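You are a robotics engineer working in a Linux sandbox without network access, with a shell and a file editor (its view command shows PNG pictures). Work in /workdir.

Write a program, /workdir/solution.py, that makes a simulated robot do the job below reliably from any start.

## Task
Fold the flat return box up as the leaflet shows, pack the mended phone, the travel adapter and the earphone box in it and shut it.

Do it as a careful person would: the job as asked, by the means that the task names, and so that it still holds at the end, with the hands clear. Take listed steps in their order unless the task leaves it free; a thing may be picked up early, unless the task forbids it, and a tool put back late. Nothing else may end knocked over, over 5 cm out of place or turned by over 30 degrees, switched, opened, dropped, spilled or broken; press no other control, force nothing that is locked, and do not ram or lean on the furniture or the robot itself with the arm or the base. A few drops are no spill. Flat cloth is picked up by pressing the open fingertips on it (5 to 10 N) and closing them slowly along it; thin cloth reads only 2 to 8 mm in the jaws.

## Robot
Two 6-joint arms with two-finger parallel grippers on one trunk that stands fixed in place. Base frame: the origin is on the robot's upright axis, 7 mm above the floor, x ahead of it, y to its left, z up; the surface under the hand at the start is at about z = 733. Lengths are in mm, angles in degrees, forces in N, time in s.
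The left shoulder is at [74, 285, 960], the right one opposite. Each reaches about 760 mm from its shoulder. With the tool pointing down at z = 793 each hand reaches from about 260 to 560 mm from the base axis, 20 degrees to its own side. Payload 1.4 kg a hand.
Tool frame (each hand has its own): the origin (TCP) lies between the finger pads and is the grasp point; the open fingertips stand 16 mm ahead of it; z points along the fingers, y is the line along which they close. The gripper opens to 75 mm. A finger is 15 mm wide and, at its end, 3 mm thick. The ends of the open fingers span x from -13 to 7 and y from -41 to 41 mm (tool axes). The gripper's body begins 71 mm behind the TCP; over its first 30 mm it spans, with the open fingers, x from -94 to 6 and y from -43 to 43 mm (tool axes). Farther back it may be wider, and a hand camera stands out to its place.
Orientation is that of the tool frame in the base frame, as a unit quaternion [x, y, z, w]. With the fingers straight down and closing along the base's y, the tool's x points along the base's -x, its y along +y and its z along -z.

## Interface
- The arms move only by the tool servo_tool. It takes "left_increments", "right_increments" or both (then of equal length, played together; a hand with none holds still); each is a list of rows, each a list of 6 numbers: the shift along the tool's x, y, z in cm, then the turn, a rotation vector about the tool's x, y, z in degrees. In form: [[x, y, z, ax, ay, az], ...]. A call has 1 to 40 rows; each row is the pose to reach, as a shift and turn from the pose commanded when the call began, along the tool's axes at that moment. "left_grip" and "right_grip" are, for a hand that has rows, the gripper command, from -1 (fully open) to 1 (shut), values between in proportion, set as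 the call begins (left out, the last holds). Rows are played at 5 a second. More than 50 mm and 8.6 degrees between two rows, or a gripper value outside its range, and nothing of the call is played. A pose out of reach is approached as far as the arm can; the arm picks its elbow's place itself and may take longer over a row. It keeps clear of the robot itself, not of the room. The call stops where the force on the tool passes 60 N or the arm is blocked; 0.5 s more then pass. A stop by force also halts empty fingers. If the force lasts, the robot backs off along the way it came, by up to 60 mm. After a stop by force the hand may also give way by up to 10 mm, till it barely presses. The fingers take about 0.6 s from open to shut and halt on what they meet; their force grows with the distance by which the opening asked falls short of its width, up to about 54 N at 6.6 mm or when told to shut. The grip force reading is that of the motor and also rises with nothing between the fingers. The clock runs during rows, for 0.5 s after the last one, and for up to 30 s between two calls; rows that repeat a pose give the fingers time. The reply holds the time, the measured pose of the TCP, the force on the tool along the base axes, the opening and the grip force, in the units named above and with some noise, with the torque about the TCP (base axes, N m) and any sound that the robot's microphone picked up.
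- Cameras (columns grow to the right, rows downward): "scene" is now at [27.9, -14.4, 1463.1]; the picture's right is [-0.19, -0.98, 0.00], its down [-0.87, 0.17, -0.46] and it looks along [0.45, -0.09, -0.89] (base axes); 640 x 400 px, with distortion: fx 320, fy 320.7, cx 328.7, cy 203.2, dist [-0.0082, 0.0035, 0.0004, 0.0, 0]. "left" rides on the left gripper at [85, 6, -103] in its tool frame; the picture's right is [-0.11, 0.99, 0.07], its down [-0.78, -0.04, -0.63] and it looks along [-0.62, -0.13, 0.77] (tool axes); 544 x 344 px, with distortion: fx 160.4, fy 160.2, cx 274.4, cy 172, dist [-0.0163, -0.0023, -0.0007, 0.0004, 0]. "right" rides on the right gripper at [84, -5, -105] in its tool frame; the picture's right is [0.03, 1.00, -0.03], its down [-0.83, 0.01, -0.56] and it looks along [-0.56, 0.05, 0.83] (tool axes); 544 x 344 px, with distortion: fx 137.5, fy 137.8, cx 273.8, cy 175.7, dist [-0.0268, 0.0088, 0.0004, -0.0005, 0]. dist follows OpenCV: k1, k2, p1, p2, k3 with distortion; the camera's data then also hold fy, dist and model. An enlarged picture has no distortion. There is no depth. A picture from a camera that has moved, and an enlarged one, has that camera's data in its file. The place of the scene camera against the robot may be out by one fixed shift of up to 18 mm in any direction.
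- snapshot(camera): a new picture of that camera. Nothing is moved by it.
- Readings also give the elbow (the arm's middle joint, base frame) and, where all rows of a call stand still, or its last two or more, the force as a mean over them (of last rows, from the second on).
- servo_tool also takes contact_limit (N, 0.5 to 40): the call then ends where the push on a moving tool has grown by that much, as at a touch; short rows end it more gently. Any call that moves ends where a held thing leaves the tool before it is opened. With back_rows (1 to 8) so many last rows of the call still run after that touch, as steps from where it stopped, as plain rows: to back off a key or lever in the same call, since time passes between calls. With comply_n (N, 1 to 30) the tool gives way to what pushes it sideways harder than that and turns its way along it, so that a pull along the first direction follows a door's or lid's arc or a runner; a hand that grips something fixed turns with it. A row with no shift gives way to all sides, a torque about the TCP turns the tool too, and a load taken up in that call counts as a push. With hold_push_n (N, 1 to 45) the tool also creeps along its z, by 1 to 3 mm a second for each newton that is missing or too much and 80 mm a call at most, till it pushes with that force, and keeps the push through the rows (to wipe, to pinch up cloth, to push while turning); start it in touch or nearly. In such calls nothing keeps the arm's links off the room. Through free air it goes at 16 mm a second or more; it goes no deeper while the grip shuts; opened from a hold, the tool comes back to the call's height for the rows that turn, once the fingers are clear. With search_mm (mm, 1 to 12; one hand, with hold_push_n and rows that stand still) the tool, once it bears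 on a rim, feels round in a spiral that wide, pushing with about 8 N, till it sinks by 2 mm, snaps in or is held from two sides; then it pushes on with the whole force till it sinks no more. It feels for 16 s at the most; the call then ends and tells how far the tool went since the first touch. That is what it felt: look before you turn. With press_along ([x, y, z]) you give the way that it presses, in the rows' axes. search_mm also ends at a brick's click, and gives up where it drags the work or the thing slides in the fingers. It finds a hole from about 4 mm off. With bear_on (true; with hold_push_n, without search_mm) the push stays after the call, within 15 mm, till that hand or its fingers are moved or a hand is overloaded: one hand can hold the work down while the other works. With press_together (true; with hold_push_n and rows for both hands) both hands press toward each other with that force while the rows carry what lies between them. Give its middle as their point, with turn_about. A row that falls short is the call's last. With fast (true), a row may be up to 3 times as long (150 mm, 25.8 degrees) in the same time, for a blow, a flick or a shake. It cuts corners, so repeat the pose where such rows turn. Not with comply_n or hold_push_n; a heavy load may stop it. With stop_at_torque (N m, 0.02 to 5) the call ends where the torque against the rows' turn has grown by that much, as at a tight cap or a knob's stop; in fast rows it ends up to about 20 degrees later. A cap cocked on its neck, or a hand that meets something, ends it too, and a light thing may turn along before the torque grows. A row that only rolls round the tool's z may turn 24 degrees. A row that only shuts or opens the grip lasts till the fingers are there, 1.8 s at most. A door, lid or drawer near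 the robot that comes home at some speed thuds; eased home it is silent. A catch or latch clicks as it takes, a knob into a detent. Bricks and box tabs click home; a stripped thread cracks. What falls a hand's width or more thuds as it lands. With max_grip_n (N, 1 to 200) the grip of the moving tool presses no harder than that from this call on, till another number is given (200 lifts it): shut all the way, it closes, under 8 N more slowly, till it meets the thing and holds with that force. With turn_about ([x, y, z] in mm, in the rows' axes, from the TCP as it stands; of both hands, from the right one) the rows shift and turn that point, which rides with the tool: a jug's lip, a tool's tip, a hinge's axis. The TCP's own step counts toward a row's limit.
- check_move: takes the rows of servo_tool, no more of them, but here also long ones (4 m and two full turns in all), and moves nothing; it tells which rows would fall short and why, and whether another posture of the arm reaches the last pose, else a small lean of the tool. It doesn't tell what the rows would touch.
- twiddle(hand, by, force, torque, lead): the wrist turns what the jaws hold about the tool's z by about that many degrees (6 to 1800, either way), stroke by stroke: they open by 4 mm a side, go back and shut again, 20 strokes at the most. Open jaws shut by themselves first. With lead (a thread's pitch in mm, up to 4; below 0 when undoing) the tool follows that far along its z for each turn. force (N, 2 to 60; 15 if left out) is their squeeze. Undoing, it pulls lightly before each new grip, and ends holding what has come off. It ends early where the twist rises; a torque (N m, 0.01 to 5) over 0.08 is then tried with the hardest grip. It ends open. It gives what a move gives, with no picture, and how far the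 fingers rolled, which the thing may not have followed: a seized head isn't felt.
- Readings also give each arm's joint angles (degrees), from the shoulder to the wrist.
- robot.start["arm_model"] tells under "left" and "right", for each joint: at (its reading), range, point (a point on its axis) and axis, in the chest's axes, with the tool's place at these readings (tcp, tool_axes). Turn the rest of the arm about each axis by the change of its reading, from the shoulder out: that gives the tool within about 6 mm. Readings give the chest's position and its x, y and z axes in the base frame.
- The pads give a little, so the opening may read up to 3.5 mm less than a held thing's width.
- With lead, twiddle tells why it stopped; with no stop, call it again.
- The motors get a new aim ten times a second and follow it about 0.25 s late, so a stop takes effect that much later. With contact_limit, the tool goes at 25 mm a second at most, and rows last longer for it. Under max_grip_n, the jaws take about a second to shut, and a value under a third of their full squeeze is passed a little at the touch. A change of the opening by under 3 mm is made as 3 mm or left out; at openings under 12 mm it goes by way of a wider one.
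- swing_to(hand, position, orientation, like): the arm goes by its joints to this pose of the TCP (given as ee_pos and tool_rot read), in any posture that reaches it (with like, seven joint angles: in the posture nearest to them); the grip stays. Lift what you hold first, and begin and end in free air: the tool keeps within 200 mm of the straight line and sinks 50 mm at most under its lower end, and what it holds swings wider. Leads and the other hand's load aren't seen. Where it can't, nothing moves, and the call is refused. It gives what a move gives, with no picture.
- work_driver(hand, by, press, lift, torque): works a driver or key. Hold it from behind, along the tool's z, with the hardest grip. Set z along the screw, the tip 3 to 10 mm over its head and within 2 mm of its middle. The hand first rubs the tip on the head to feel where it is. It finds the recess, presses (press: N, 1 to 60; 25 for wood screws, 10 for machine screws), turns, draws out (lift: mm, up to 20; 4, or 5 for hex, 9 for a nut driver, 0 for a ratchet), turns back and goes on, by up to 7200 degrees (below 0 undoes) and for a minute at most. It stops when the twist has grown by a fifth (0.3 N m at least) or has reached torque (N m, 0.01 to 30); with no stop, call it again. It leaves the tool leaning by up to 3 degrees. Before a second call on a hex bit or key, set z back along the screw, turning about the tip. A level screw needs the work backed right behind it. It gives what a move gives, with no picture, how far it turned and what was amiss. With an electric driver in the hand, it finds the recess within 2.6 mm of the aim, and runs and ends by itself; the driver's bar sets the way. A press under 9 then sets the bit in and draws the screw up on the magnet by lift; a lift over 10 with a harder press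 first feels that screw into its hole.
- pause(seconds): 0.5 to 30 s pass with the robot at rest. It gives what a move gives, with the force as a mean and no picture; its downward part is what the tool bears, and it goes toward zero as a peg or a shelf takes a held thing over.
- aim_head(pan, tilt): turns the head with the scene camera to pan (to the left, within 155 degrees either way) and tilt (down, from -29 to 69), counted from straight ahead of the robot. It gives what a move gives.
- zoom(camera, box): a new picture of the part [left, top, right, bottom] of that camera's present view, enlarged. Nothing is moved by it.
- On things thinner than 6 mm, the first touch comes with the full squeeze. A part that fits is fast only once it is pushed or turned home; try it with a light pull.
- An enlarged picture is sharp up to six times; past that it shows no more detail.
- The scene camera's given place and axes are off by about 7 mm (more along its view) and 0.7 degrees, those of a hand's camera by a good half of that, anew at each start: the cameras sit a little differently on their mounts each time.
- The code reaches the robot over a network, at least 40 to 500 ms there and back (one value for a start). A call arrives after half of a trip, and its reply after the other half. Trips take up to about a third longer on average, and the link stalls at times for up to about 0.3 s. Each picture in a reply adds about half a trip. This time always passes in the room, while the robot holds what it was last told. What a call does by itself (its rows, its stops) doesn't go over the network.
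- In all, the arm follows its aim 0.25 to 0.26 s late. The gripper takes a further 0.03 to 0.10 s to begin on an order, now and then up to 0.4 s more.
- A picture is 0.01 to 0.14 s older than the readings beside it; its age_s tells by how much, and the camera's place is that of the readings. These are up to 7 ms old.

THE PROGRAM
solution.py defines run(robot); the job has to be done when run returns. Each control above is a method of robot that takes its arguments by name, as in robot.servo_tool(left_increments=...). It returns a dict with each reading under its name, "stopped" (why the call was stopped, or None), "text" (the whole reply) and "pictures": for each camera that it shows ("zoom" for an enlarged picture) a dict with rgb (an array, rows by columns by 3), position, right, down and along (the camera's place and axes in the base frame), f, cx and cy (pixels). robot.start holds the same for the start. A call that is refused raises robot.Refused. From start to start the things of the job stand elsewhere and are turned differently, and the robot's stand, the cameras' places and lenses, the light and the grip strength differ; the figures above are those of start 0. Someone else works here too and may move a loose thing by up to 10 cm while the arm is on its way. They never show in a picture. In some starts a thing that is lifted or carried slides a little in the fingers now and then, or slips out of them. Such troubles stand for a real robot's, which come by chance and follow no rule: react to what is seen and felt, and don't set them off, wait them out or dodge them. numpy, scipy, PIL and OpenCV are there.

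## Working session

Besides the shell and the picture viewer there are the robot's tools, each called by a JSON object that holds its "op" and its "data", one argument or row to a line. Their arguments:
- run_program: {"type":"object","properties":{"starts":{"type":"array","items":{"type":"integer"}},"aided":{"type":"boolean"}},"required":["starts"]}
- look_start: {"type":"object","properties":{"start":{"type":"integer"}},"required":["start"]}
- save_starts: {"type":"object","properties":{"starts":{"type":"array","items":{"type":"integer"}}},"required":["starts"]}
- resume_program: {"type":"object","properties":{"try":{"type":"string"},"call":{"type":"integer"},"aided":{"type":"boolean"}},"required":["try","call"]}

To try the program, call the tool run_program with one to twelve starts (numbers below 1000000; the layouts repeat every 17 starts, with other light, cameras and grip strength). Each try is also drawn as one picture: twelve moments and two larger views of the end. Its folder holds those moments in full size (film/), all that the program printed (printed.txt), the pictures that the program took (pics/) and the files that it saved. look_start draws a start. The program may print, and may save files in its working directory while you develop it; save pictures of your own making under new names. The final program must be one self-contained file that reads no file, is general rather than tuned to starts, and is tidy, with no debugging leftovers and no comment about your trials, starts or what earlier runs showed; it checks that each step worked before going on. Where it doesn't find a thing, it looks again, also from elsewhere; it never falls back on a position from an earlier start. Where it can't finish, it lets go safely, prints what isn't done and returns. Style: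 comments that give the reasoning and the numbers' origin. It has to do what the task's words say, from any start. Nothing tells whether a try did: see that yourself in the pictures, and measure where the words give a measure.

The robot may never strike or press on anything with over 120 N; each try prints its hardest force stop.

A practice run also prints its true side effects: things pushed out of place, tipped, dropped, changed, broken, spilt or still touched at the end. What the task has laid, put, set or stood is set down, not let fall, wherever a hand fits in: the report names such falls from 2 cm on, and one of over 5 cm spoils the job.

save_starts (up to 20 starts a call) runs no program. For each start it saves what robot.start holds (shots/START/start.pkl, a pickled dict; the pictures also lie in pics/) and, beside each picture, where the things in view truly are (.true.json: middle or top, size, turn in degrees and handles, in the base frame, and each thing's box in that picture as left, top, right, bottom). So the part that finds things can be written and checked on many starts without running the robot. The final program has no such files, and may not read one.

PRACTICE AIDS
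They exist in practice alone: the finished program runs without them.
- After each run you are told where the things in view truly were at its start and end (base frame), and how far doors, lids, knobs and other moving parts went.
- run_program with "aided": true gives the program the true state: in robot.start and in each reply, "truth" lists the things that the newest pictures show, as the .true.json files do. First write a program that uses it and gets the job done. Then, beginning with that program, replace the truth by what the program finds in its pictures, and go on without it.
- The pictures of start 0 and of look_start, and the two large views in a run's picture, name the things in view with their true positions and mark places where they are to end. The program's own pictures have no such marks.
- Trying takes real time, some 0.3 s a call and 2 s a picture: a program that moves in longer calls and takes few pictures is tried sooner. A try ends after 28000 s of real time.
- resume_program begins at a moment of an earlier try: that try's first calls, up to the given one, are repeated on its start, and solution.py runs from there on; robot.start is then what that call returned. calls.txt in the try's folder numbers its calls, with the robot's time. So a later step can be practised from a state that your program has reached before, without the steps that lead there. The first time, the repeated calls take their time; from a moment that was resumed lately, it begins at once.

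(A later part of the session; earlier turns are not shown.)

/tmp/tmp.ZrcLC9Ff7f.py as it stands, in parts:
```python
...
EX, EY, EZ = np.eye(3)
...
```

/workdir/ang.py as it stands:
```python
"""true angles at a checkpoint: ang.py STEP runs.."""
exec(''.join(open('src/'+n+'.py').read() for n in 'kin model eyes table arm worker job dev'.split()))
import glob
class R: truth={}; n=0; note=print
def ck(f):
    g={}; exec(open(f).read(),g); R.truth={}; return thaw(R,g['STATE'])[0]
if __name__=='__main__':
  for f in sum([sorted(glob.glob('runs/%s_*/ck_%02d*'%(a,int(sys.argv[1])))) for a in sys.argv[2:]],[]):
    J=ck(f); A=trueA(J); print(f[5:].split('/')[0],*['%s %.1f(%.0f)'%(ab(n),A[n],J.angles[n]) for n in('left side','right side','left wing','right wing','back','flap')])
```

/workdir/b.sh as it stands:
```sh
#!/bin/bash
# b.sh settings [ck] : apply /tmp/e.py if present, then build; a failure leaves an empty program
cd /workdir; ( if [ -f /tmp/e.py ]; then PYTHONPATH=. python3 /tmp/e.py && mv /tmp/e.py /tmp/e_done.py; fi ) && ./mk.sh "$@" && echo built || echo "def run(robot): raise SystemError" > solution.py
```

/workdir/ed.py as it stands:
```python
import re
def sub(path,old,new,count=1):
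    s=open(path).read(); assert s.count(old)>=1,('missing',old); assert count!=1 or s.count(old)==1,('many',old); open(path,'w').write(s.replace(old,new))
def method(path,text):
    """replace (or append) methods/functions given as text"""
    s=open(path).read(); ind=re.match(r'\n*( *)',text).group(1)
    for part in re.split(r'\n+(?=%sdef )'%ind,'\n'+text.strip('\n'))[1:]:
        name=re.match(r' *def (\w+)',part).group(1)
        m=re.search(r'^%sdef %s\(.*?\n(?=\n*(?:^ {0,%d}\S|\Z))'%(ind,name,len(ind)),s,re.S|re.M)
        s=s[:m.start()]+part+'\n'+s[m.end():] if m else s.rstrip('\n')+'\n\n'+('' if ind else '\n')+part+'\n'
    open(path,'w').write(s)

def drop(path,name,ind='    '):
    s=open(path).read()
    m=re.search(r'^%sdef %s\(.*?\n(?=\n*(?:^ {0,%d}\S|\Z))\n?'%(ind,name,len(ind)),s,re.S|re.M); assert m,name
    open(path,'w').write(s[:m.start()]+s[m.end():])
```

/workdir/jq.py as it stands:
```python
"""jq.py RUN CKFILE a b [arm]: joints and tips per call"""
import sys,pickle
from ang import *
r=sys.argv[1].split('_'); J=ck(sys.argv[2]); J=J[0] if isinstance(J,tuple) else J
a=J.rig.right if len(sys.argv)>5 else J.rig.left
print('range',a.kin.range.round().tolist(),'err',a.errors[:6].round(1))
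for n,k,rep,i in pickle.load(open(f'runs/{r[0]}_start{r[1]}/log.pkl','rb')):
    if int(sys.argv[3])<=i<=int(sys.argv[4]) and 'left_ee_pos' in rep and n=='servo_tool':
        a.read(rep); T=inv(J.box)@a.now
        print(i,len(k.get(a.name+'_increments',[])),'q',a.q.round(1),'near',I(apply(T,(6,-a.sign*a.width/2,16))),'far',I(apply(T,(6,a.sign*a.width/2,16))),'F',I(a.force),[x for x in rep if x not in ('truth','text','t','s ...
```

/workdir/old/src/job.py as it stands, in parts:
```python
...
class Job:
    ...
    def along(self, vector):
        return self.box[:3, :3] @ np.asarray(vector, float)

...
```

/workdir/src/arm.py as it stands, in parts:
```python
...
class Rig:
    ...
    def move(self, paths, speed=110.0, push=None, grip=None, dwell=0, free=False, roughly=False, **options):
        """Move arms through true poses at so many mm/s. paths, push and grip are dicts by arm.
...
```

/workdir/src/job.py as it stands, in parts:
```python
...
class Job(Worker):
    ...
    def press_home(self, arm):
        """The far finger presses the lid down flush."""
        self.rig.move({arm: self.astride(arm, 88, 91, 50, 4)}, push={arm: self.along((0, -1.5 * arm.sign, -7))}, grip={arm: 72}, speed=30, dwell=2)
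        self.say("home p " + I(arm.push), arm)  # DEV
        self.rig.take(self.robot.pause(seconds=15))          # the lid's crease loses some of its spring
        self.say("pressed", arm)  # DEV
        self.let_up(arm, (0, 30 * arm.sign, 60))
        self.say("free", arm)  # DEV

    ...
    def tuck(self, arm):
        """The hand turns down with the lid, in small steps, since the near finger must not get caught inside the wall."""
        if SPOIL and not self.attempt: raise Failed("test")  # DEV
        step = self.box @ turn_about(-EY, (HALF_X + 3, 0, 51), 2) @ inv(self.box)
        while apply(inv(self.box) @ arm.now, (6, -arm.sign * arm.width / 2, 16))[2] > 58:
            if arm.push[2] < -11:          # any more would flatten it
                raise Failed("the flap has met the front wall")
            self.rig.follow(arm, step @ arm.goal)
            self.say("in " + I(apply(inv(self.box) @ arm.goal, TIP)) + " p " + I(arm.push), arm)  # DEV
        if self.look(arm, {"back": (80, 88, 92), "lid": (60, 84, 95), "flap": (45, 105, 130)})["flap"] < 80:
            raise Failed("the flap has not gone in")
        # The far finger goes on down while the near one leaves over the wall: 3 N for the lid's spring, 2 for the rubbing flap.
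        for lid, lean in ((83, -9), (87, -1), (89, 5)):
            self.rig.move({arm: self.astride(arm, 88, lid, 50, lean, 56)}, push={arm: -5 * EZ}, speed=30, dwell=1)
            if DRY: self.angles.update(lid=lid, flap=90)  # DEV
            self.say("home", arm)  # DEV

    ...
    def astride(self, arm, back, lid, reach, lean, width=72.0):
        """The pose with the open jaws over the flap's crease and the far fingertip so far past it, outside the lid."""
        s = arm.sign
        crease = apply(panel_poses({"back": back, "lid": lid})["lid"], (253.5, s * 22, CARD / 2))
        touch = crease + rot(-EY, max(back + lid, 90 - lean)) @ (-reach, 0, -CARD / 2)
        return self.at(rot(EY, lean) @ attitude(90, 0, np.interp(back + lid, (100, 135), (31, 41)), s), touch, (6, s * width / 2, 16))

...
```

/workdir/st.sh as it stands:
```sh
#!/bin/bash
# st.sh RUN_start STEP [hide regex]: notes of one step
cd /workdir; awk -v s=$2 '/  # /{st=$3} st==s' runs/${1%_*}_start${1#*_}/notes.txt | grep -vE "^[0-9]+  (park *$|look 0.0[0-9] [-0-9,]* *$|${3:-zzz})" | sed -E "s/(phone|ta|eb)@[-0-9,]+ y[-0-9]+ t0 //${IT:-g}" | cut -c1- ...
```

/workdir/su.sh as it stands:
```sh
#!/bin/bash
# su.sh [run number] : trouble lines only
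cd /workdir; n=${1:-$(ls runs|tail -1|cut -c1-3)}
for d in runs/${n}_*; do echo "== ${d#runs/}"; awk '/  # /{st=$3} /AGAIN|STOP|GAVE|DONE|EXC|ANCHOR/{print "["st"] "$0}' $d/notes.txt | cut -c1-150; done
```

{"op": "run_program", "data": {
  "starts": [85,86,87,88,89,90],
  "aided": true
}}

```text
start 85: the program ran to its end; ended at 1084 s after 472 calls; force stops 0; side effects: none; picture: runs/121_start85/film.png
truly, at the start (base frame, mm): flat return box middle [382.0, 5.0, 735.0], turned -134.0 degrees; mended phone middle [324.0, 227.0, 742.0], turned 143.0 degrees; flat return box inside top [383.0, 3.0, 736.0], turned -134.0 degrees; travel adapter middle [528.0, -341.0, 745.0], turned 60.0 degrees; earphone box middle [386.0, -300.0, 743.0], turned -143.0 degrees; flat return box right back ear middle [371.0, -145.0, 735.0], turned to 0.0 degrees (shut 90.0, open 0.0); flat return box right lid wing middle [446.0, -203.0, 735.0], turned to 0.0 degrees (shut 90.0, open 0.0); flat return box wall top middle [293.0, 91.0, 735.0], turned to -0.0 degrees (shut 90.0, open 0.0); flat return box front wall middle [313.0, 72.0, 735.0], turned to -0.0 degrees (shut 90.0, open 0.0); flat return box inner wall middle [273.0, 110.0, 735.0], turned to -0.0 degrees (shut 90.0, open 0.0); flat return box right front ear middle [232.0, -11.0, 735.0], turned to -0.0 degrees (shut 90.0, open 0.0); flat return box right side middle [302.0, -79.0, 735.0], turned to 0.0 degrees (shut 90.0, open 0.0); flat return box back wall middle [451.0, -62.0, 735.0], turned to -0.0 degrees (shut 90.0, open 0.0); flat return box left front ear middle [393.0, 156.0, 735.0], turned to -0.0 degrees (shut 90.0, open 0.0); flat return box lid middle [517.0, -125.0, 735.0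], turned to -0.0 degrees (shut 90.0, open 0.0); flat return box left side middle [463.0, 88.0, 735.0], turned to 0.0 degrees (shut 90.0, open 0.0)
truly, at the end (base frame, mm): flat return box middle [421.0, -15.0, 735.0], turned -92.0 degrees; blue charging lead middle [326.0, 347.0, 736.0]; green charging lead middle [322.0, 495.0, 736.0]; narrow blue plug middle [422.0, 335.0, 737.0], turned -84.0 degrees; narrow green plug middle [410.0, 443.0, 737.0], turned -97.0 degrees; wide blue plug middle [438.0, 354.0, 738.0], turned -92.0 degrees; wide green plug middle [440.0, 508.0, 738.0], turned -96.0 degrees; flat return box right side middle [418.0, -106.0, 760.0], turned to 89.6 degrees (shut 90.0, open 0.0); flat return box right lid wing middle [421.0, -101.0, 762.0], turned to 93.4 degrees (shut 90.0, open 0.0); flat return box left side middle [425.0, 77.0, 760.0], turned to 89.6 degrees (shut 90.0, open 0.0); flat return box left lid wing middle [428.0, 70.0, 762.0], turned to 95.3 degrees (shut 90.0, open 0.0); charger switch middle [546.0, 574.0, 796.0], slid to 0.0 (shut 0.0, open 14.0); flat return box wall top middle [353.0, -12.0, 784.0], turned to 92.5 degrees (shut 90.0, open 0.0); flat return box front wall middle [350.0, -12.0, 760.0], turned to 89.4 degrees (shut 90.0, open 0.0); flat return box right back ear middle [487.0, -82.0, 760.0], turned to 89.5 degrees (shut 90.0, open 0.0); flat return box inner wall middle [357.0, -12.0, 760.0], turned to 86.7 degrees (shut 90.0, open 0.0)
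truly, parts that move: flat return box right back ear turns from 90 (shut) to 0 (open) degrees: 0 at the start, -75.6 to 149.5 on the way, 89.5 at the end; flat return box right lid wing turns from 90 (shut) to 0 (open) degrees: 0 at the start, 0 to 161.2 on the way, 93.4 at the end; flat return box wall top turns from 90 (shut) to 0 (open) degrees: -0 at the start, -0 to 98.2 on the way, 92.5 at the end; flat return box front wall turns from 90 (shut) to 0 (open) degrees: -0 at the start, -0 to 90.6 on the way, 89.4 at the end; flat return box inner wall turns from 90 (shut) to 0 (open) degrees: -0 at the start, -0 to 107.5 on the way, 86.7 at the end; flat return box right front ear turns from 90 (shut) to 0 (open) degrees: -0 at the start, -75.6 to 151.8 on the way, 89.6 at the end; flat return box right side turns from 90 (shut) to 0 (open) degrees: 0 at the start, 0 to 160.1 on the way, 89.6 at the end; flat return box back wall turns from 90 (shut) to 0 (open) degrees: -0 at the start, -0.1 to 90.5 on the way, 89.3 at the end

start 86: the program ran to its end; ended at 1261 s after 508 calls; force stops 0; side effects: none; picture: runs/121_start86/film.png
truly, at the start (base frame, mm): flat return box middle [310.0, -123.0, 737.0], turned -98.0 degrees; mended phone middle [352.0, 131.0, 744.0], turned 75.0 degrees; flat return box inside top [312.0, -123.0, 738.0], turned -98.0 degrees; travel adapter middle [547.0, -345.0, 746.0], turned -109.0 degrees; earphone box middle [258.0, -358.0, 746.0], turned -44.0 degrees; flat return box left front ear middle [230.0, 6.0, 737.0], turned to -0.0 degrees (shut 90.0, open 0.0); flat return box left side middle [327.0, -8.0, 737.0], turned to 0.0 degrees (shut 90.0, open 0.0); flat return box front wall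 middle [215.0, -109.0, 737.0], turned to -0.0 degrees (shut 90.0, open 0.0); flat return box wall top middle [187.0, -105.0, 737.0], turned to -0.0 degrees (shut 90.0, open 0.0); flat return box inner wall middle [160.0, -101.0, 737.0], turned to -0.0 degrees (shut 90.0, open 0.0); flat return box left back ear middle [421.0, -22.0, 737.0], turned to 0.0 degrees (shut 90.0, open 0.0); flat return box back wall middle [405.0, -137.0, 737.0], turned to -0.0 degrees (shut 90.0, open 0.0); flat return box right side middle [293.0, -238.0, 737.0], turned to 0.0 degrees (shut 90.0, open 0.0); flat return box right front ear middle [197.0, -224.0, 737.0], turned to -0.0 degrees (shut 90.0, open 0.0); flat return box right back ear middle [388.0, -252.0, 737.0], turned to 0.0 degrees (shut 90.0, open 0.0); flat return box left lid wing middle [513.0, -46.0, 737.0], turned to 0.0 degrees (shut 90.0, open 0.0)
truly, at the end (base frame, mm): flat return box middle [407.0, -35.0, 737.0], turned -87.0 degrees; flat return box inside top [409.0, -35.0, 738.0], turned -87.0 degrees; green charging lead middle [382.0, 336.0, 737.0]; blue charging lead middle [386.0, 324.0, 739.0]; wide green plug middle [443.0, 429.0, 740.0], turned -66.0 degrees; wide blue plug middle [469.0, 318.0, 740.0], turned -160.0 degrees; narrow blue plug middle [463.0, 221.0, 739.0], turned -138.0 degrees; narrow green plug middle [507.0, 314.0, 739.0], turned -57.0 degrees; flat return box right side middle [413.0, -126.0, 761.0], turned to 91.5 degrees (shut 90.0, open 0.0); flat return box right lid wing middle [417.0, -121.0, 764.0], turned to 92.9 degrees (shut 90.0, open 0.0); charger switch middle [594.0, 448.0, 798.0], slid to 0.0 (shut 0.0, open 14.0); flat return box wall top middle [339.0, -40.0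, 786.0], turned to 90.9 degrees (shut 90.0, open 0.0); flat return box front wall middle [336.0, -40.0, 761.0], turned to 89.4 degrees (shut 90.0, open 0.0); flat return box inner wall middle [343.0, -39.0, 761.0], turned to 88.3 degrees (shut 90.0, open 0.0); flat return box left side middle [402.0, 56.0, 761.0], turned to 90.7 degrees (shut 90.0, open 0.0); flat return box lid flap middle [347.0, -39.0, 759.0], turned to 84.5 degrees (shut 90.0, open 0.0)
truly, parts that move: flat return box left front ear turns from 90 (shut) to 0 (open) degrees: -0 at the start, -76.2 to 151.7 on the way, 89.6 at the end; flat return box left side turns from 90 (shut) to 0 (open) degrees: 0 at the start, 0 to 160.2 on the way, 90.7 at the end; flat return box front wall turns from 90 (shut) to 0 (open) degrees: -0 at the start, -0 to 90.6 on the way, 89.4 at the end; flat return box wall top turns from 90 (shut) to 0 (open) degrees: -0 at the start, -0 to 98.6 on the way, 90.9 at the end; flat return box inner wall turns from 90 (shut) to 0 (open) degrees: -0 at the start, -0 to 99.3 on the way, 88.3 at the end; flat return box left back ear turns from 90 (shut) to 0 (open) degrees: 0 at the start, -76.1 to 150.5 on the way, 89.5 at the end; flat return box back wall turns from 90 (shut) to 0 (open) degrees: -0 at the start, -0 to 90.5 on the way, 87.6 at the end; flat return box right side turns from 90 (shut) to 0 (open) degrees: 0 at the start, 0 to 160.1 on the way, 91.5 at the end

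start 87: the program ran to its end; ended at 383 s after 172 calls; force stops 0; side effects: none; picture: runs/121_start87/film.png
truly, at the start (base frame, mm): flat return box middle [473.0, -197.0, 738.0], turned -112.0 degrees; mended phone middle [441.0, 160.0, 746.0], turned -11.0 degrees; flat return box inside top [474.0, -197.0, 740.0], turned -112.0 degrees; travel adapter middle [414.0, -424.0, 747.0], turned -8.0 degrees; earphone box middle [538.0, -420.0, 748.0], turned 22.0 degrees; flat return box inner wall middle [332.0, -141.0, 738.0], turned to -0.0 degrees (shut 90.0, open 0.0); flat return box left front ear middle [424.0, -53.0, 738.0], turned to -0.0 degrees (shut 90.0, open 0.0); flat return box wall top middle [357.0, -151.0, 738.0], turned to -0.0 degrees (shut 90.0, open 0.0); flat return box right front ear middle [339.0, -269.0, 738.0], turned to -0.0 degrees (shut 90.0, open 0.0); flat return box front wall middle [383.0, -161.0, 738.0], turned to -0.0 degrees (shut 90.0, open 0.0); flat return box right side middle [430.0, -305.0, 738.0], turned to 0.0 degrees (shut 90.0, open 0.0); flat return box right back ear middle [519.0, -340.0, 738.0], turned to 0.0 degrees (shut 90.0, open 0.0); flat return box left side middle [515.0, -89.0, 738.0], turned to 0.0 degrees (shut 90.0, open 0.0); blue charging lead middle [446.0, 239.0, 739.0]; flat return box back wall middle [562.0, -232.0, 738.0], turned to -0.0 degrees (shut 90.0, open 0.0); flat return box right lid wing middle [611.0, -365.0, 738.0], turned to 0.0 degrees (shut 90.0, open 0.0)
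truly, at the end (base frame, mm): flat return box middle [441.0, -66.0, 739.0], turned -90.0 degrees; mended phone middle [441.0, 160.0, 746.0], turned -11.0 degrees; flat return box inside top [442.0, -66.0, 740.0], turned -90.0 degrees; travel adapter middle [414.0, -424.0, 747.0], turned -8.0 degrees; earphone box middle [538.0, -420.0, 748.0], turned 22.0 degrees; green charging lead middle [457.0, 358.0, 739.0]; blue charging lead middle [446.0, 239.0, 739.0]; flat return box right front ear middle [342.0, -181.0, 739.0], turned to 0.7 degrees (shut 90.0, open 0.0); flat return box right side middle [440.0, -182.0, 739.0], turned to 0.0 degrees (shut 90.0, open 0.0); wide green plug middle [540.0, 412.0, 741.0], turned -91.0 degrees; wide blue plug middle [531.0, 247.0, 741.0], turned -127.0 degrees; flat return box left front ear middle [350.0, 45.0, 762.0], turned to -38.5 degrees (shut 90.0, open 0.0); narrow green plug middle [576.0, 321.0, 741.0], turned -111.0 degrees; flat return box inner wall middle [289.0, -65.0, 739.0], turned to -0.0 degrees (shut 90.0, open 0.0); flat return box wall top middle [316.0, -65.0, 739.0], turned to -0.0 degrees (shut 90.0, open 0.0); narrow blue plug middle [561.0, 218.0, 741.0], turned -92.0 degrees
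truly, parts that move: flat return box inner wall turns from 90 (shut) to 0 (open) degrees: -0 at the start, -0 to -0 on the way, -0 at the end; flat return box left front ear turns from 90 (shut) to 0 (open) degrees: -0 at the start, -75.6 to -0 on the way, -38.5 at the end; flat return box wall top turns from 90 (shut) to 0 (open) degrees: -0 at the start, -0 to -0 on the way, -0 at the end; flat return box right front ear turns from 90 (shut) to 0 (open) degrees: -0 at the start, -0 to 0.7 on the way, 0.7 at the end; flat return box front wall turns from 90 (shut) to 0 (open) degrees: -0 at the start, -0 to 0.1 on the way, 0 at the end; flat return box right side turns from 90 (shut) to 0 (open) degrees: 0 at the start, 0 to 3.7 on the way, 0 at the end; flat return box right back ear turns from 90 (shut) to 0 (open) degrees: 0 at the start, 0 to 0.6 on the way, 0.6 at the end; flat return box left side turns from 90 (shut) to 0 (open) degrees: 0 at the start, 0 to 160.1 on the way, 88.1 at the end

start 88: the program ran to its end; ended at 1208 s after 493 calls; force stops 0; side effects: none; picture: runs/121_start88/film.png
truly, at the start (base frame, mm): flat return box middle [366.0, -27.0, 745.0], turned -77.0 degrees; mended phone middle [499.0, 194.0, 753.0], turned 14.0 degrees; flat return box inside top [368.0, -26.0, 747.0], turned -77.0 degrees; travel adapter middle [326.0, -303.0, 755.0], turned 145.0 degrees; earphone box middle [449.0, -251.0, 754.0], turned -85.0 degrees; flat return box left front ear middle [245.0, 65.0, 745.0], turned to -0.0 degrees (shut 90.0, open 0.0); flat return box right front ear middle [297.0, -162.0, 745.0], turned to -0.0 degrees (shut 90.0, open 0.0); flat return box left side middle [340.0, 87.0, 745.0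], turned to 0.0 degrees (shut 90.0, open 0.0); flat return box right side middle [392.0, -140.0, 745.0], turned to 0.0 degrees (shut 90.0, open 0.0); flat return box front wall middle [272.0, -48.0, 745.0], turned to -0.0 degrees (shut 90.0, open 0.0); flat return box wall top middle [245.0, -54.0, 745.0], turned to -0.0 degrees (shut 90.0, open 0.0); flat return box inner wall middle [218.0, -60.0, 745.0], turned to -0.0 degrees (shut 90.0, open 0.0); flat return box right back ear middle [485.0, -119.0, 745.0], turned to 0.0 degrees (shut 90.0, open 0.0); flat return box left back ear middle [434.0, 108.0, 745.0], turned to 0.0 degrees (shut 90.0, open 0.0); flat return box back wall middle [460.0, -5.0, 745.0], turned to -0.0 degrees (shut 90.0, open 0.0); flat return box right lid wing middle [575.0, -87.0, 745.0], turned to 0.0 degrees (shut 90.0, open 0.0)
truly, at the end (base frame, mm): flat return box middle [404.0, 86.0, 745.0], turned -91.0 degrees; flat return box inside top [406.0, 86.0, 747.0], turned -91.0 degrees; blue charging lead middle [352.0, 411.0, 746.0]; green charging lead middle [324.0, 507.0, 748.0]; narrow green plug middle [396.0, 512.0, 747.0], turned -29.0 degrees; narrow blue plug middle [452.0, 366.0, 747.0], turned -91.0 degrees; wide blue plug middle [461.0, 454.0, 748.0], turned -98.0 degrees; flat return box left front ear middle [337.0, 149.0, 770.0], turned to 89.6 degrees (shut 90.0, open 0.0); wide green plug middle [440.0, 517.0, 749.0], turned -87.0 degrees; flat return box left side middle [406.0, 177.0, 770.0], turned to 90.0 degrees (shut 90.0, open 0.0); flat return box left lid wing middle [411.0, 170.0, 772.0], turned to 96.4 degrees (shut 90.0, open 0.0); flat return box wall top middle [336.0, 87.0, 794.0], turned to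 92.3 degrees (shut 90.0, open 0.0); flat return box front wall middle [333.0, 87.0, 770.0], turned to 89.4 degrees (shut 90.0, open 0.0); flat return box inner wall middle [340.0, 87.0, 770.0], turned to 86.9 degrees (shut 90.0, open 0.0); flat return box lid flap middle [344.0, 87.0, 767.0], turned to 84.5 degrees (shut 90.0, open 0.0); flat return box lid middle [411.0, 86.0, 791.0], turned to 95.2 degrees (shut 90.0, open 0.0)
truly, parts that move: flat return box left front ear turns from 90 (shut) to 0 (open) degrees: -0 at the start, -75.9 to 142.6 on the way, 89.6 at the end; flat return box right front ear turns from 90 (shut) to 0 (open) degrees: -0 at the start, -76.3 to 150.7 on the way, 89.6 at the end; flat return box left side turns from 90 (shut) to 0 (open) degrees: 0 at the start, -0.1 to 160.2 on the way, 90 at the end; flat return box right side turns from 90 (shut) to 0 (open) degrees: 0 at the start, 0 to 160.3 on the way, 91.5 at the end; flat return box front wall turns from 90 (shut) to 0 (open) degrees: -0 at the start, -0 to 90.6 on the way, 89.4 at the end; flat return box wall top turns from 90 (shut) to 0 (open) degrees: -0 at the start, -0 to 98 on the way, 92.3 at the end; flat return box inner wall turns from 90 (shut) to 0 (open) degrees: -0 at the start, -0 to 105.8 on the way, 86.9 at the end; flat return box right back ear turns from 90 (shut) to 0 (open) degrees: 0 at the start, -76.3 to 150.6 on the way, 89.5 at the end

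start 89: the program ran to its end; ended at 1117 s after 460 calls; force stops 0; side effects: none; picture: runs/121_start89/film.png
truly, at the start (base frame, mm): flat return box middle [418.0, -38.0, 739.0], turned -88.0 degrees; mended phone middle [517.0, 209.0, 746.0], turned -16.0 degrees; flat return box inside top [419.0, -38.0, 741.0], turned -88.0 degrees; travel adapter middle [469.0, -274.0, 749.0], turned 77.0 degrees; earphone box middle [380.0, -263.0, 748.0], turned -22.0 degrees; flat return box left front ear middle [316.0, 74.0, 739.0], turned to -0.0 degrees (shut 90.0, open 0.0); flat return box right front ear middle [324.0, -157.0, 739.0], turned to -0.0 degrees (shut 90.0, open 0.0); flat return box left side middle [414.0, 78.0, 739.0], turned to 0.0 degrees (shut 90.0, open 0.0); flat return box right side middle [422.0, -154.0, 739.0], turned to 0.0 degrees (shut 90.0, open 0.0); flat return box front wall middle [322.0, -41.0, 739.0], turned to -0.0 degrees (shut 90.0, open 0.0); flat return box wall top middle [294.0, -42.0, 739.0], turned to -0.0 degrees (shut 90.0, open 0.0); flat return box inner wall middle [266.0, -43.0, 739.0], turned to -0.0 degrees (shut 90.0, open 0.0); narrow blue plug middle [436.0, 229.0, 742.0], turned -76.0 degrees; blue charging lead middle [332.0, 285.0, 740.0]; flat return box left back ear middle [509.0, 81.0, 739.0], turned to 0.0 degrees (shut 90.0, open 0.0); flat return box right back ear middle [518.0, -151.0, 739.0], turned to 0.0 degrees (shut 90.0, open 0.0)
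truly, at the end (base frame, mm): blue charging lead middle [332.0, 285.0, 740.0]; green charging lead middle [349.0, 464.0, 740.0]; narrow green plug middle [419.0, 409.0, 742.0], turned -117.0 degrees; wide blue plug middle [431.0, 330.0, 742.0], turned -89.0 degrees; narrow blue plug middle [436.0, 229.0, 742.0], turned -76.0 degrees; wide green plug middle [474.0, 463.0, 742.0], turned -85.0 degrees; flat return box right side middle [417.0, -96.0, 764.0], turned to 89.5 degrees (shut 90.0, open 0.0); flat return box left side middle [418.0, 87.0, 764.0], turned to 89.5 degrees (shut 90.0, open 0.0); flat return box right lid wing middle [420.0, -90.0, 767.0], turned to 92.7 degrees (shut 90.0, open 0.0); flat return box left lid wing middle [421.0, 81.0, 767.0], turned to 95.7 degrees (shut 90.0, open 0.0); flat return box wall top middle [349.0, -4.0, 788.0], turned to 91.9 degrees (shut 90.0, open 0.0); charger switch middle [601.0, 519.0, 801.0], slid to 0.0 (shut 0.0, open 14.0); flat return box front wall middle [346.0, -4.0, 764.0], turned to 89.4 degrees (shut 90.0, open 0.0); flat return box inner wall middle [353.0, -4.0, 764.0], turned to 87.3 degrees (shut 90.0, open 0.0); flat return box right back ear middle [486.0, -69.0, 764.0], turned to 89.6 degrees (shut 90.0, open 0.0); flat return box left back ear middle [486.0, 60.0, 764.0], turned to 89.6 degrees (shut 90.0, open 0.0)
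truly, parts that move: flat return box left front ear turns from 90 (shut) to 0 (open) degrees: -0 at the start, -77 to 145.7 on the way, 89.6 at the end; flat return box right front ear turns from 90 (shut) to 0 (open) degrees: -0 at the start, -76 to 152.7 on the way, 89.6 at the end; flat return box left side turns from 90 (shut) to 0 (open) degrees: 0 at the start, 0 to 160.5 on the way, 89.5 at the end; flat return box right side turns from 90 (shut) to 0 (open) degrees: 0 at the start, 0 to 160.3 on the way, 89.5 at the end; flat return box front wall turns from 90 (shut) to 0 (open) degrees: -0 at the start, -0 to 90.6 on the way, 89.4 at the end; flat return box wall top turns from 90 (shut) to 0 (open) degrees: -0 at the start, -0 to 98.2 on the way, 91.9 at the end; flat return box inner wall turns from 90 (shut) to 0 (open) degrees: -0 at the start, -0 to 107 on the way, 87.3 at the end; flat return box left back ear turns from 90 (shut) to 0 (open) degrees: 0 at the start, -77 to 150.3 on the way, 89.6 at the end

start 90: the program ran to its end; ended at 1259 s after 495 calls; force stops 0; side effects: none; picture: runs/121_start90/film.png
truly, at the start (base frame, mm): flat return box middle [364.0, 8.0, 745.0], turned -112.0 degrees; mended phone middle [567.0, 168.0, 752.0], turned 152.0 degrees; flat return box inside top [366.0, 7.0, 746.0], turned -112.0 degrees; travel adapter middle [549.0, -271.0, 755.0], turned -110.0 degrees; earphone box middle [350.0, -296.0, 753.0], turned 165.0 degrees; green charging lead middle [330.0, 478.0, 746.0]; wide green plug middle [426.0, 515.0, 748.0], turned -97.0 degrees; narrow green plug middle [435.0, 473.0, 747.0], turned -51.0 degrees; blue charging lead middle [345.0, 339.0, 746.0]; wide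 blue plug middle [444.0, 345.0, 748.0], turned -96.0 degrees; narrow blue plug middle [455.0, 324.0, 747.0], turned -91.0 degrees; flat return box right back ear middle [409.0, -136.0, 745.0], turned to 0.0 degrees (shut 90.0, open 0.0); flat return box right side middle [320.0, -99.0, 745.0], turned to 0.0 degrees (shut 90.0, open 0.0); charger switch middle [598.0, 553.0, 806.0], slid to 0.0 (shut 0.0, open 14.0); flat return box right lid wing middle [500.0, -162.0, 745.0], turned to 0.0 degrees (shut 90.0, open 0.0); flat return box right front ear middle [230.0, -62.0, 745.0], turned to -0.0 degrees (shut 90.0, open 0.0)
truly, at the end (base frame, mm): flat return box middle [383.0, 98.0, 745.0], turned -81.0 degrees; flat return box inside top [385.0, 98.0, 746.0], turned -81.0 degrees; blue charging lead middle [345.0, 339.0, 746.0]; green charging lead middle [330.0, 478.0, 746.0]; wide blue plug middle [444.0, 345.0, 748.0], turned -96.0 degrees; flat return box left side middle [368.0, 188.0, 770.0], turned to 91.3 degrees (shut 90.0, open 0.0); flat return box left lid wing middle [374.0, 182.0, 772.0], turned to 97.0 degrees (shut 90.0, open 0.0); narrow green plug middle [435.0, 473.0, 747.0], turned -51.0 degrees; narrow blue plug middle [455.0, 324.0, 747.0], turned -91.0 degrees; wide green plug middle [426.0, 515.0, 748.0], turned -97.0 degrees; flat return box wall top middle [315.0, 87.0, 794.0], turned to 91.6 degrees (shut 90.0, open 0.0); flat return box front wall middle [312.0, 86.0, 770.0], turned to 89.4 degrees (shut 90.0, open 0.0); flat return box inner wall middle [319.0, 87.0, 770.0], turned to 87.6 degrees (shut 90.0, open 0.0); flat return box lid flap middle [324.0, 88.0, 767.0], turned to 84.5 degrees (shut 90.0, open 0.0); flat return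 box lid middle [390.0, 99.0, 791.0], turned to 95.2 degrees (shut 90.0, open 0.0); flat return box back wall middle [454.0, 110.0, 770.0], turned to 87.6 degrees (shut 90.0, open 0.0)
truly, parts that move: flat return box right back ear turns from 90 (shut) to 0 (open) degrees: 0 at the start, -75.8 to 149.1 on the way, 89.5 at the end; flat return box right side turns from 90 (shut) to 0 (open) degrees: 0 at the start, 0 to 160.1 on the way, 91 at the end; charger switch slides from 0 (shut) to 14 (open) mm: 0 at the start, 0 to 0 on the way, 0 at the end; flat return box right lid wing turns from 90 (shut) to 0 (open) degrees: 0 at the start, 0 to 158.2 on the way, 92.5 at the end; flat return box right front ear turns from 90 (shut) to 0 (open) degrees: -0 at the start, -75.8 to 151 on the way, 89.6 at the end; flat return box left front ear turns from 90 (shut) to 0 (open) degrees: -0 at the start, -76.7 to 152.6 on the way, 89.6 at the end; flat return box left side turns from 90 (shut) to 0 (open) degrees: 0 at the start, 0 to 160.4 on the way, 91.3 at the end; flat return box inner wall turns from 90 (shut) to 0 (open) degrees: -0 at the start, -0 to 106.1 on the way, 87.6 at the end
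```

```bash
cd /workdir; ./su.sh | cut -c1-170; for f in runs/121_*/notes.txt; do grep -E "swing|home|pressed l|free l -[345]" $f | tail -7 | cut -c1-70 | tr '\n' '|'; echo; done
```

```text
== 121_start85
[16] 469 DONE
== 121_start86
[6] 140 AGAIN ear_in it did not hold
[14] 361 AGAIN pack the travel adapter is not in the fingers
[16] 505 DONE
== 121_start87
[2] 123 AGAIN side_up the finger has slipped off the card
[2] 147 AGAIN side_up the finger has slipped off the card
[2] 171 AGAIN side_up the finger has slipped off the card
[2] 171 GAVE UP 2 folding the right side up
== 121_start88
[16] 490 DONE
== 121_start89
[16] 457 DONE
== 121_start90
[2] 113 AGAIN side_up the finger has slipped off the card
[16] 492 DONE
418  swing l -47,17,120 F -1,1,3 w72 back=90 lid=58 lbe=90 |459  home l -37,18,59 F 0,-1,2 w56 lid=83 flap=95 |460  home l -37,19,56 F -1,-1,1 w56 lid=89 flap=91 |461  home l -36,20,54 F 0,-1,2 w56 lid=93 flap=87 |462  home p 0,-1,-7 l -45,19,53 F 1,0,4 w72 |463  pressed l -45,19,53 F 1,0,4 w72 |464  free l -43,49,114 F 0,0,-2 w72 |
444  swing l -48,17,118 F -1,0,1 w72 back=90 lid=57 BOX -5,0,0 phone@3|495  home l -41,23,58 F 2,-1,2 w57 back=90 lid=83 flap=96 BOX -2,4,0 p|496  home l -38,26,51 F -1,1,1 w56 back=88 lid=94 flap=85 BOX -4,6,0 p|497  home l -39,26,53 F -1,2,4 w56 BOX -5,7,0 eb@-19,-41,14 y90 t0 |498  home p 0,-1,-7 l -43,23,53 F 1,0,4 w72 BOX 1,5,0 phone@37,10,12 y|499  pressed l -43,23,53 F 2,0,4 w72 BOX 1,5,0 |500  free l -41,51,113 F 0,0,-1 w72 BOX 1,5,0 |

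436  swing l -49,17,121 F 0,0,3 w72 back=90 lid=58 lbe=90 |480  home l -34,20,63 F -1,-1,5 w57 lid=78 flap=105 |481  home l -34,20,65 F -4,1,7 w57 flap=99 |482  home l -33,20,71 F -6,3,12 w57 |483  home p 0,-1,-7 l -40,19,53 F 4,0,2 w72 lid=92 flap=88 |484  pressed l -40,19,53 F 3,1,2 w72 |485  free l -40,48,112 F -1,0,-1 w72 |
405  swing l -48,19,120 F 0,1,1 w72 back=90 lid=58 |447  home l -33,20,60 F 0,-1,2 w56 lid=82 flap=96 |448  home l -33,19,57 F 0,-1,1 w56 lid=87 flap=93 |449  home l -33,19,57 F 0,0,3 w56 lid=89 |450  home p 0,-1,-7 l -40,19,53 F 2,-1,2 w72 lid=92 flap=88 |451  pressed l -40,19,52 F 3,-1,2 w72 |452  free l -39,48,111 F -1,0,0 w72 |
440  swing l -46,20,117 F -1,1,2 w72 back=90 lid=58 lbe=90 phone@38,14|482  home l -36,21,61 F -1,0,3 w57 lid=81 flap=98 |483  home l -39,25,56 F -1,0,1 w56 back=88 lid=91 flap=88 BOX -5,3,0 p|484  home l -40,26,54 F -1,0,1 w56 lid=95 flap=84 BOX -7,5,0 phone@42,|485  home p 0,-1,-7 l -45,24,53 F 1,1,5 w72 BOX -2,5,-1 phone@42,14,12|486  pressed l -45,24,53 F 2,1,3 w72 BOX -2,5,-1 |487  free l -45,54,112 F -1,-1,-1 w72 BOX -2,5,-1 |
```

```bash
cd /workdir && ./st.sh 121_87 1 | cut -c1-110; ./st.sh 121_87 2 | cut -c1-110; ./st.sh 121_90 2 | cut -c1-110; python3 jq.py 121_88 runs/121_start88/$(ls runs/121_start88 | grep ck_16 | tail -1) 475 484 | cut -c1-100; grep -A12 " in -" runs/121_start88/notes.txt | tail -16 | head -10 | cut -c1-100
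```

```text
78  # 1 side_up 428,-34,1
81  hold r -28,-32,-4 F 0,-5,28 
86  open l -18,146,-3 F -2,4,11 w13 
87  bear l -18,141,-2 F 0,17,11 w13 
88  lift l -17,141,2 F 2,14,0 w13 ls=4 
89  lift l -14,52,60 F -1,0,-1 w14 
91  let go l -13,66,77 F 2,-1,-1 w14 
92  look 0.01 0,0,0 ls 4/4
94  up l -2,62,15 F -2,7,21 ls=146 lfe=-26 lbe=-26 
95  folded l -2,59,9 F 0,6,17 ls=160 lfe=-76 lbe=-76 
96  free l -1,149,35 F 2,1,0 ls=89 lfe=-39 lbe=-39 
98  look 0.01 0,1,0 ls 89/89 lfe -39/-39 lbe -39/-39
98  # 2 side_up 431,-29,0
102  hold l -31,31,-6 F -1,3,28 
107  open r -17,-143,-3 F -1,-3,10 w13 BOX 1,4,0 
108  bear r -17,-138,-3 F -2,-16,10 w13 BOX 1,4,0 
109  lift r -16,-137,1 F 2,-14,-1 w13 rs=4 BOX 1,4,0 
110  lift r -18,-54,53 F 0,-1,-1 w14 rs=0 
112  let go r -18,-68,70 F 2,1,-1 w14 
113  look 0.03 0,0,1 rs 1/0
115  up r -14,-57,-1 F -1,-5,12 
116  folded r -14,-57,-1 F -2,-5,13 
116 AT side_up:1218 fold_up:1745
122  look 0.00 -1,0,1 rs 0/0 rfe -1/0 rbe -0/0
123 AGAIN side_up the finger has slipped off the card
126  hold l -30,33,-5 F 1,4,29 
131  open r -16,-143,-3 F 1,-5,13 w13 BOX 1,3,0 
132  bear r -16,-138,-3 F -1,-17,9 w13 BOX 1,3,0 
133  lift r -16,-138,1 F 3,-15,0 w13 rs=4 BOX 1,3,0 
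134  lift r -19,-51,53 F 0,0,-1 w14 rs=0 BOX 1,-10,-1 
136  let go r -23,-64,68 F 2,0,-1 w14 BOX 1,-11,-1 
137  look 0.03 0,0,1 rs 1/0
139  up r -13,-56,-1 F -1,-5,13 
140  folded r -13,-56,-1 F -2,-4,13 
140 AT side_up:1218 fold_up:1745
146  look 0.00 0,1,1 rs 1/0 rfe -1/0 rbe -1/0
147 AGAIN side_up the finger has slipped off the card
150  hold l -30,32,-6 F 0,3,28 
155  open r -17,-142,-3 F 1,-3,12 w13 BOX 1,4,0 
156  bear r -17,-137,-3 F -1,-18,12 w13 BOX 1,4,0 
157  lift r -17,-137,1 F 2,-18,0 w13 rs=4 BOX 1,4,0 
158  lift r -21,-47,53 F 0,0,-1 w14 rs=0 BOX 1,-5,0 
160  let go r -26,-61,68 F 1,0,-1 w14 BOX 1,-5,0 
161  look 0.03 0,0,0 rs 1/0
163  up r -13,-56,-1 F -1,-4,14 
164  folded r -13,-56,-1 F -2,-4,13 
164 AT side_up:1218 fold_up:1745
170  look 0.01 -1,0,0 rs 0/0 rfe -1/1 rbe 0/1
171 AGAIN side_up the finger has slipped off the card
171 GAVE UP 2 folding the right side up
172  end 
88  # 2 side_up 431,-35,-3
92  hold l -30,27,-4 F 1,3,27 
97  open r -18,-141,-2 F -1,-3,9 w13 BOX 0,6,0 
98  bear r -17,-136,-1 F -3,-16,9 w13 BOX 0,6,0 
99  lift r -16,-135,3 F 1,-15,1 w12 rs=4 BOX 0,6,0 
100  lift r -13,-52,54 F -1,0,0 w14 BOX 1,13,1 
102  let go r -14,-67,70 F 1,0,0 w14 BOX 1,13,1 
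103  look 0.01 1,0,1 rs 0/3
105  up r -14,-60,0 F -1,-6,14 
106  folded r -14,-60,0 F -1,-4,14 
106 AT side_up:1218 fold_up:1745
111  park BOX -3,3,-1 
112  look 0.00 1,0,0 rs 1/5 rfe 1/0 rbe -0/0
113 AGAIN side_up the finger has slipped off the card
116  hold l -31,29,-5 F 1,3,28 BOX 2,-4,0 
121  open r -18,-142,-2 F 0,-3,9 w13 BOX -1,4,0 
122  bear r -17,-137,-1 F -3,-18,9 w13 BOX -1,4,0 
123  lift r -16,-136,3 F 1,-16,0 w12 rs=9 BOX 0,4,0 
124  lift r -16,-68,51 F -1,-4,-4 w14 rs=100 BOX 1,7,1 
126  let go r -17,-82,66 F 2,0,0 w14 rs=52 BOX 1,7,1 
127  look 0.01 0,1,1 rs 51/52
129  up r -1,-58,16 F 0,-7,19 rs=148 rfe=-32 rbe=-32 
130  folded r -1,-55,10 F 1,-5,16 rs=160 rfe=-76 rbe=-76 
131  free r 0,-147,35 F 0,1,-2 rs=91 rfe=-40 rbe=-40 
133  look 0.01 1,1,1 rs 90/91 rfe -41/-40 rbe -41/-40
range [[-148.0, 173.0], [-88.0, 118.0], [2.0, 175.0], [-88.0, 88.0], [2.0, 178.0], [-118.0, 118.0]] 
475 1 q [ 20.9  12.5 132.7   6.4  54.3 -64.2] near -57,22,67 far -1,22,78 F -1,2,1 ["left joints all
476 1 q [ 21.4  12.  135.2   2.5  55.1 -64.1] near -57,22,63 far -2,22,75 F -1,1,1 ["left joints all
477 1 q [ 21.9  11.7 137.7  -1.5  56.1 -64. ] near -58,22,58 far -3,22,72 F -2,1,0 ["left joints all
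480 3 q [ 21.3  14.5 133.3   5.2  55.  -63.9] near -61,24,55 far -5,24,64 F -1,-1,5 ["left joints al
481 3 q [ 19.6  18.8 125.   17.2  51.5 -65. ] near -63,24,60 far -5,24,62 F -4,1,7 ["left joints all
482 3 q [ 18.6  22.1 118.1  26.7  49.2 -66.1] near -62,24,69 far -5,23,65 F -6,3,12 ["left joints al
483 4 q [ 19.6  22.6 122.4  20.2  50.4 -65.1] near -76,23,51 far -4,22,48 F 4,0,2 ["left joints allo
474  in -29,18,80 p 3,-2,-1 l -29,17,80 F -2,1,1 w56 lid=68 
475  in -30,18,76 p 3,-2,-1 l -30,18,76 F -1,2,1 w56 
476  in -31,18,73 p 3,-2,-1 l -31,18,73 F -1,1,1 w56 lid=72 
477  in -32,18,69 p 3,-2,-1 l -32,18,69 F -2,1,0 w56 lid=74 
479  look 0.02 0,-1,0 back 91/90 lid 74/74 flap 113/109
480  home l -34,20,63 F -1,-1,5 w57 lid=78 flap=105 
481  home l -34,20,65 F -4,1,7 w57 flap=99 
482  home l -33,20,71 F -6,3,12 w57 
483  home p 0,-1,-7 l -40,19,53 F 4,0,2 w72 lid=92 flap=88 
484  pressed l -40,19,53 F 3,1,2 w72 
```

```bash
cd /workdir && cat > /tmp/e.py <<'EOF'
from ed import *
J='src/job.py'
sub(J,'''        for lid, lean in ((83, -9), (87, -1), (89, 5)):
            self.rig.move({arm: self.astride(arm, 88, lid, 50, lean, 56)}, push={arm: -5 * EZ}, speed=30, dwell=1)
''','''        # The jaws open as the hand leans back, or they would lock on the lid.
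        for lid, lean, width in ((83, -10, 56), (86, -4, 67)):
            self.rig.move({arm: self.astride(arm, 88, lid, 52, lean, width)}, push={arm: self.along((0, -arm.sign, -5))},
                          grip={arm: width}, speed=30, dwell=1)
''')
sub(J,"self.astride(arm, 88, 91, 50, 4)","self.astride(arm, 88, 91, 52, 2)")
EOF
./b.sh "FINE=True;TRIES=1;LAST=2" runs/121_start87/ck_02_98.txt; grep -h -A3 "bear [lr] -1" runs/11[36]_*/notes.txt runs/121*/notes.txt | grep -E "bear|lift" | awk '{printf "%s %s %s %s| ", $2=="bear"?"\n":"", $4,$6,$8}'
```

```text
built

 -17,141,0 -2,17,10 |  -16,141,4 2,13,0 ls=4|  -13,53,68 -1,0,-1 ls=35| 
 -17,-138,-2 -1,-17,11 |  -17,-139,3 1,-14,-2 rs=4|  -18,-75,50 -1,-3,-2 rs=96| 
 -179,59,3 -12,2,10 BOX|  -178,59,6 -11,-1,-2 BOX| 
 -179,60,3 -12,2,9 BOX|  -178,60,8 -11,0,-1 top=3|  -136,61,84 -5,0,3 front=39| 
 -16,143,0 -2,18,10 |  -16,143,3 1,15,0 ls=4|  -15,63,61 -1,1,0 ls=37| 
 -18,-143,1 -3,-16,9 |  -17,-142,6 2,-14,0 rs=4|  -17,-65,61 0,0,-1 rs=33| 
 -178,56,4 -12,0,8 BOX|  -177,56,6 -12,0,0 BOX| 
 -174,57,4 -11,0,8 BOX|  -172,56,8 -12,-1,-1 top=2|  -124,57,87 -5,2,2 front=38| 
 -17,138,0 -2,17,10 BOX|  -16,138,4 2,15,0 ls=4|  -14,71,53 0,3,-2 ls=92| 
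 -16,-142,-1 -3,-18,8 |  -16,-141,2 1,-14,0 rs=4|  -13,-74,50 -2,-3,-3 rs=86| 
 -175,58,3 -14,1,10 BOX|  -167,62,6 -9,2,0 BOX| 
 -164,60,3 -13,0,8 BOX|  -155,65,9 -10,2,-1 top=2|  -102,64,84 -3,1,0 front=44| 
 -18,140,-1 -1,17,10 |  -18,140,3 2,14,0 ls=4|  -15,55,65 -1,0,0 ls=32| 
 -16,-139,-1 -4,-17,8 BOX|  -16,-139,2 2,-14,0 rs=5|  -17,-74,49 0,-3,-2 rs=98| 
 -177,58,2 -12,0,9 BOX|  -177,57,6 -11,1,-1 BOX| 
 -178,56,2 -12,1,8 BOX|  -177,55,7 -11,0,-1 top=3|  -130,56,86 -5,2,3 front=45| 
 -17,141,-1 3,-17,8 |  -17,141,3 -1,-14,0 rs=4|  -16,74,53 0,-3,0 rs=97| 
 -15,-138,0 1,17,13 BOX|  -15,-137,3 -2,15,-1 ls=4|  -13,-71,51 0,3,-2 ls=87| 
 -16,142,0 -2,18,9 |  -16,141,4 2,14,0 ls=4|  -13,57,59 0,0,0 ls=-0| 
 -17,137,0 -2,17,10 BOX|  -17,137,4 1,15,0 ls=4|  -16,47,60 0,0,0 ls=0| 
 -17,138,0 -4,18,9 BOX|  -16,138,4 2,17,-1 ls=4|  -16,46,58 -1,0,0 ls=0| 
 -16,141,0 -2,18,10 |  -16,141,4 1,15,-1 ls=4|  -12,59,64 0,1,0 ls=38| 
 -17,-137,-1 -2,-17,8 BOX|  -17,-137,3 3,-15,-1 rs=4|  -15,-54,63 0,1,-1 rs=34| 
 -177,60,2 -12,0,7 BOX|  -175,61,9 -11,1,0 BOX| 
 -172,60,2 -11,1,9 BOX|  -170,61,8 -12,1,0 top=3|  -122,60,86 -5,2,4 front=46| 
 -19,139,0 -3,16,11 BOX|  -19,139,3 2,14,-1 ls=4|  -20,57,58 0,0,0 ls=47| 
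 -17,-141,1 -1,-18,8 |  -17,-142,5 2,-15,0 rs=4|  -8,-64,64 0,0,0 rs=32| 
 -178,55,6 -13,1,8 BOX|  -177,55,12 -12,1,0 top=3| 
 -173,53,6 -14,1,10 BOX|  -172,53,10 -12,1,0 BOX|  -120,56,90 -4,3,2 front=49| 
 -18,147,1 -3,17,8 |  -18,147,5 2,15,-1 ls=4|  -16,67,62 0,1,0 ls=46| 
 -18,-145,1 -1,-18,9 |  -18,-144,4 2,-16,-1 rs=4|  -12,-63,63 0,0,0 rs=45| 
 -182,57,6 -14,2,9 BOX|  -181,57,10 -12,2,-1 BOX| 
 -178,54,6 -12,2,9 BOX|  -177,53,11 -12,1,-1 top=4|  -133,56,86 -4,2,2 front=41| 
 -16,139,-3 -1,17,10 |  -16,139,1 2,14,-1 ls=5|  -10,58,63 0,1,1 ls=44| 
 -19,-142,0 -2,-17,9 |  -19,-142,3 3,-15,0 rs=4|  -19,-61,60 0,0,-1 rs=49| 
 -179,60,0 -13,0,8 BOX|  -178,59,3 -12,-1,-2 BOX| 
 -176,58,0 -10,0,6 BOX|  -175,58,4 -12,-1,-2 top=3|  -130,58,83 -5,2,2 front=44| 
 -15,143,0 -2,15,9 |  -14,142,3 1,14,0 ls=4|  -8,53,66 -1,0,0 | 
 -17,-141,-1 -1,-16,10 |  -17,-141,2 1,-15,-1 rs=5|  -19,-58,53 0,-1,-2 rs=8| 
 -178,59,4 -11,1,7 BOX|  -114,43,36 1,-1,1 BOX| 
 -180,59,4 -14,1,8 |  -178,58,9 -13,0,-1 | 
 -175,60,4 -13,1,8 BOX|  -174,59,10 -13,1,-1 BOX|  -128,60,86 -5,1,2 front=43| 
 -16,141,1 -3,17,10 BOX|  -16,140,4 2,14,-1 ls=4| 
 -16,-138,-1 -1,-17,11 |  -16,-138,3 1,-15,-1 rs=4|  -18,-74,51 -1,-4,-3 rs=97| 
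 -175,58,5 -12,0,8 BOX|  -174,58,9 -12,0,-1 BOX| 
 -173,58,5 -11,1,7 BOX|  -171,58,10 -11,0,-1 top=3|  -129,59,85 -4,2,3 front=41| 
 -17,143,0 -1,16,9 |  -17,142,3 2,14,0 ls=4|  -11,58,60 1,0,-1 ls=7| 
 -17,-141,-1 -1,-17,10 |  -17,-141,2 1,-16,-2 rs=4|  -15,-57,61 0,-1,-1 rs=32| 
 -184,58,3 -14,1,8 |  -184,58,8 -9,0,-2 | 
 -185,58,3 -12,1,8 |  -184,57,9 -10,1,-1 top=3|  -139,59,84 -4,1,2 front=43| 
 -18,140,-1 -3,17,9 |  -18,140,3 2,15,-1 ls=4|  -13,50,68 0,0,-1 ls=30| 
 -15,-138,0 0,-17,12 BOX|  -14,-137,4 1,-15,-1 rs=4|  -15,-74,52 0,-2,-1 rs=96| 
 -177,59,2 -14,2,9 BOX|  -175,59,9 -12,0,0 BOX| 
 -175,60,3 -13,2,9 BOX|  -173,59,8 -12,0,0 top=3|  -126,60,86 -5,2,2 front=44| 
 -18,141,-2 0,17,11 |  -17,141,2 2,14,0 ls=4|  -14,52,60 -1,0,-1 | 
 -17,-138,-3 -2,-16,10 BOX|  -16,-137,1 2,-14,-1 rs=4|  -18,-54,53 0,-1,-1 rs=0| 
 -16,-138,-3 -1,-17,9 BOX|  -16,-138,1 3,-15,0 rs=4|  -19,-51,53 0,0,-1 rs=0| 
 -17,-137,-3 -1,-18,12 BOX|  -17,-137,1 2,-18,0 rs=4|  -21,-47,53 0,0,-1 rs=0| 
 -16,142,0 -1,17,9 |  -16,142,4 2,15,-2 ls=4|  -13,69,58 -1,0,0 ls=58| 
 -18,-140,1 -2,-17,11 |  -18,-140,4 2,-14,0 rs=4|  -18,-76,52 1,-3,-2 rs=97| 
 -180,60,4 -14,2,9 |  -179,60,9 -12,1,0 | 
 -176,61,4 -13,1,8 BOX|  -175,60,10 -13,-1,0 top=4|  -131,60,85 -5,2,2 front=42| 
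 -17,145,-2 -3,17,10 |  -18,146,1 2,14,-1 ls=4|  -13,60,62 0,1,0 ls=35| 
 -17,-142,-3 -1,-18,11 |  -17,-142,1 2,-14,-2 rs=4|  -12,-60,60 -1,0,0 rs=33| 
 -183,56,6 -11,2,10 |  -183,55,11 -11,1,-1 top=2| 
 -181,54,6 -13,3,11 |  -182,53,12 -11,1,-1 front=2|  -135,55,86 -4,2,0 front=45| 
 -17,138,0 -3,17,9 BOX|  -16,137,5 2,14,0 ls=5|  -13,49,61 0,1,-1 ls=8| 
 -17,-136,-1 -3,-16,9 BOX|  -16,-135,3 1,-15,1 rs=4|  -13,-52,54 -1,0,0 BOX| 
 -17,-137,-1 -3,-18,9 BOX|  -16,-136,3 1,-16,0 rs=9|  -16,-68,51 -1,-4,-4 rs=100| 
 -175,62,4 -13,1,10 BOX|  -168,65,8 -11,0,-1 BOX| 
 -165,66,4 -12,1,10 BOX|  -155,73,8 -10,1,-1 BOX|  -113,69,84 -5,2,2 front=42| 
```

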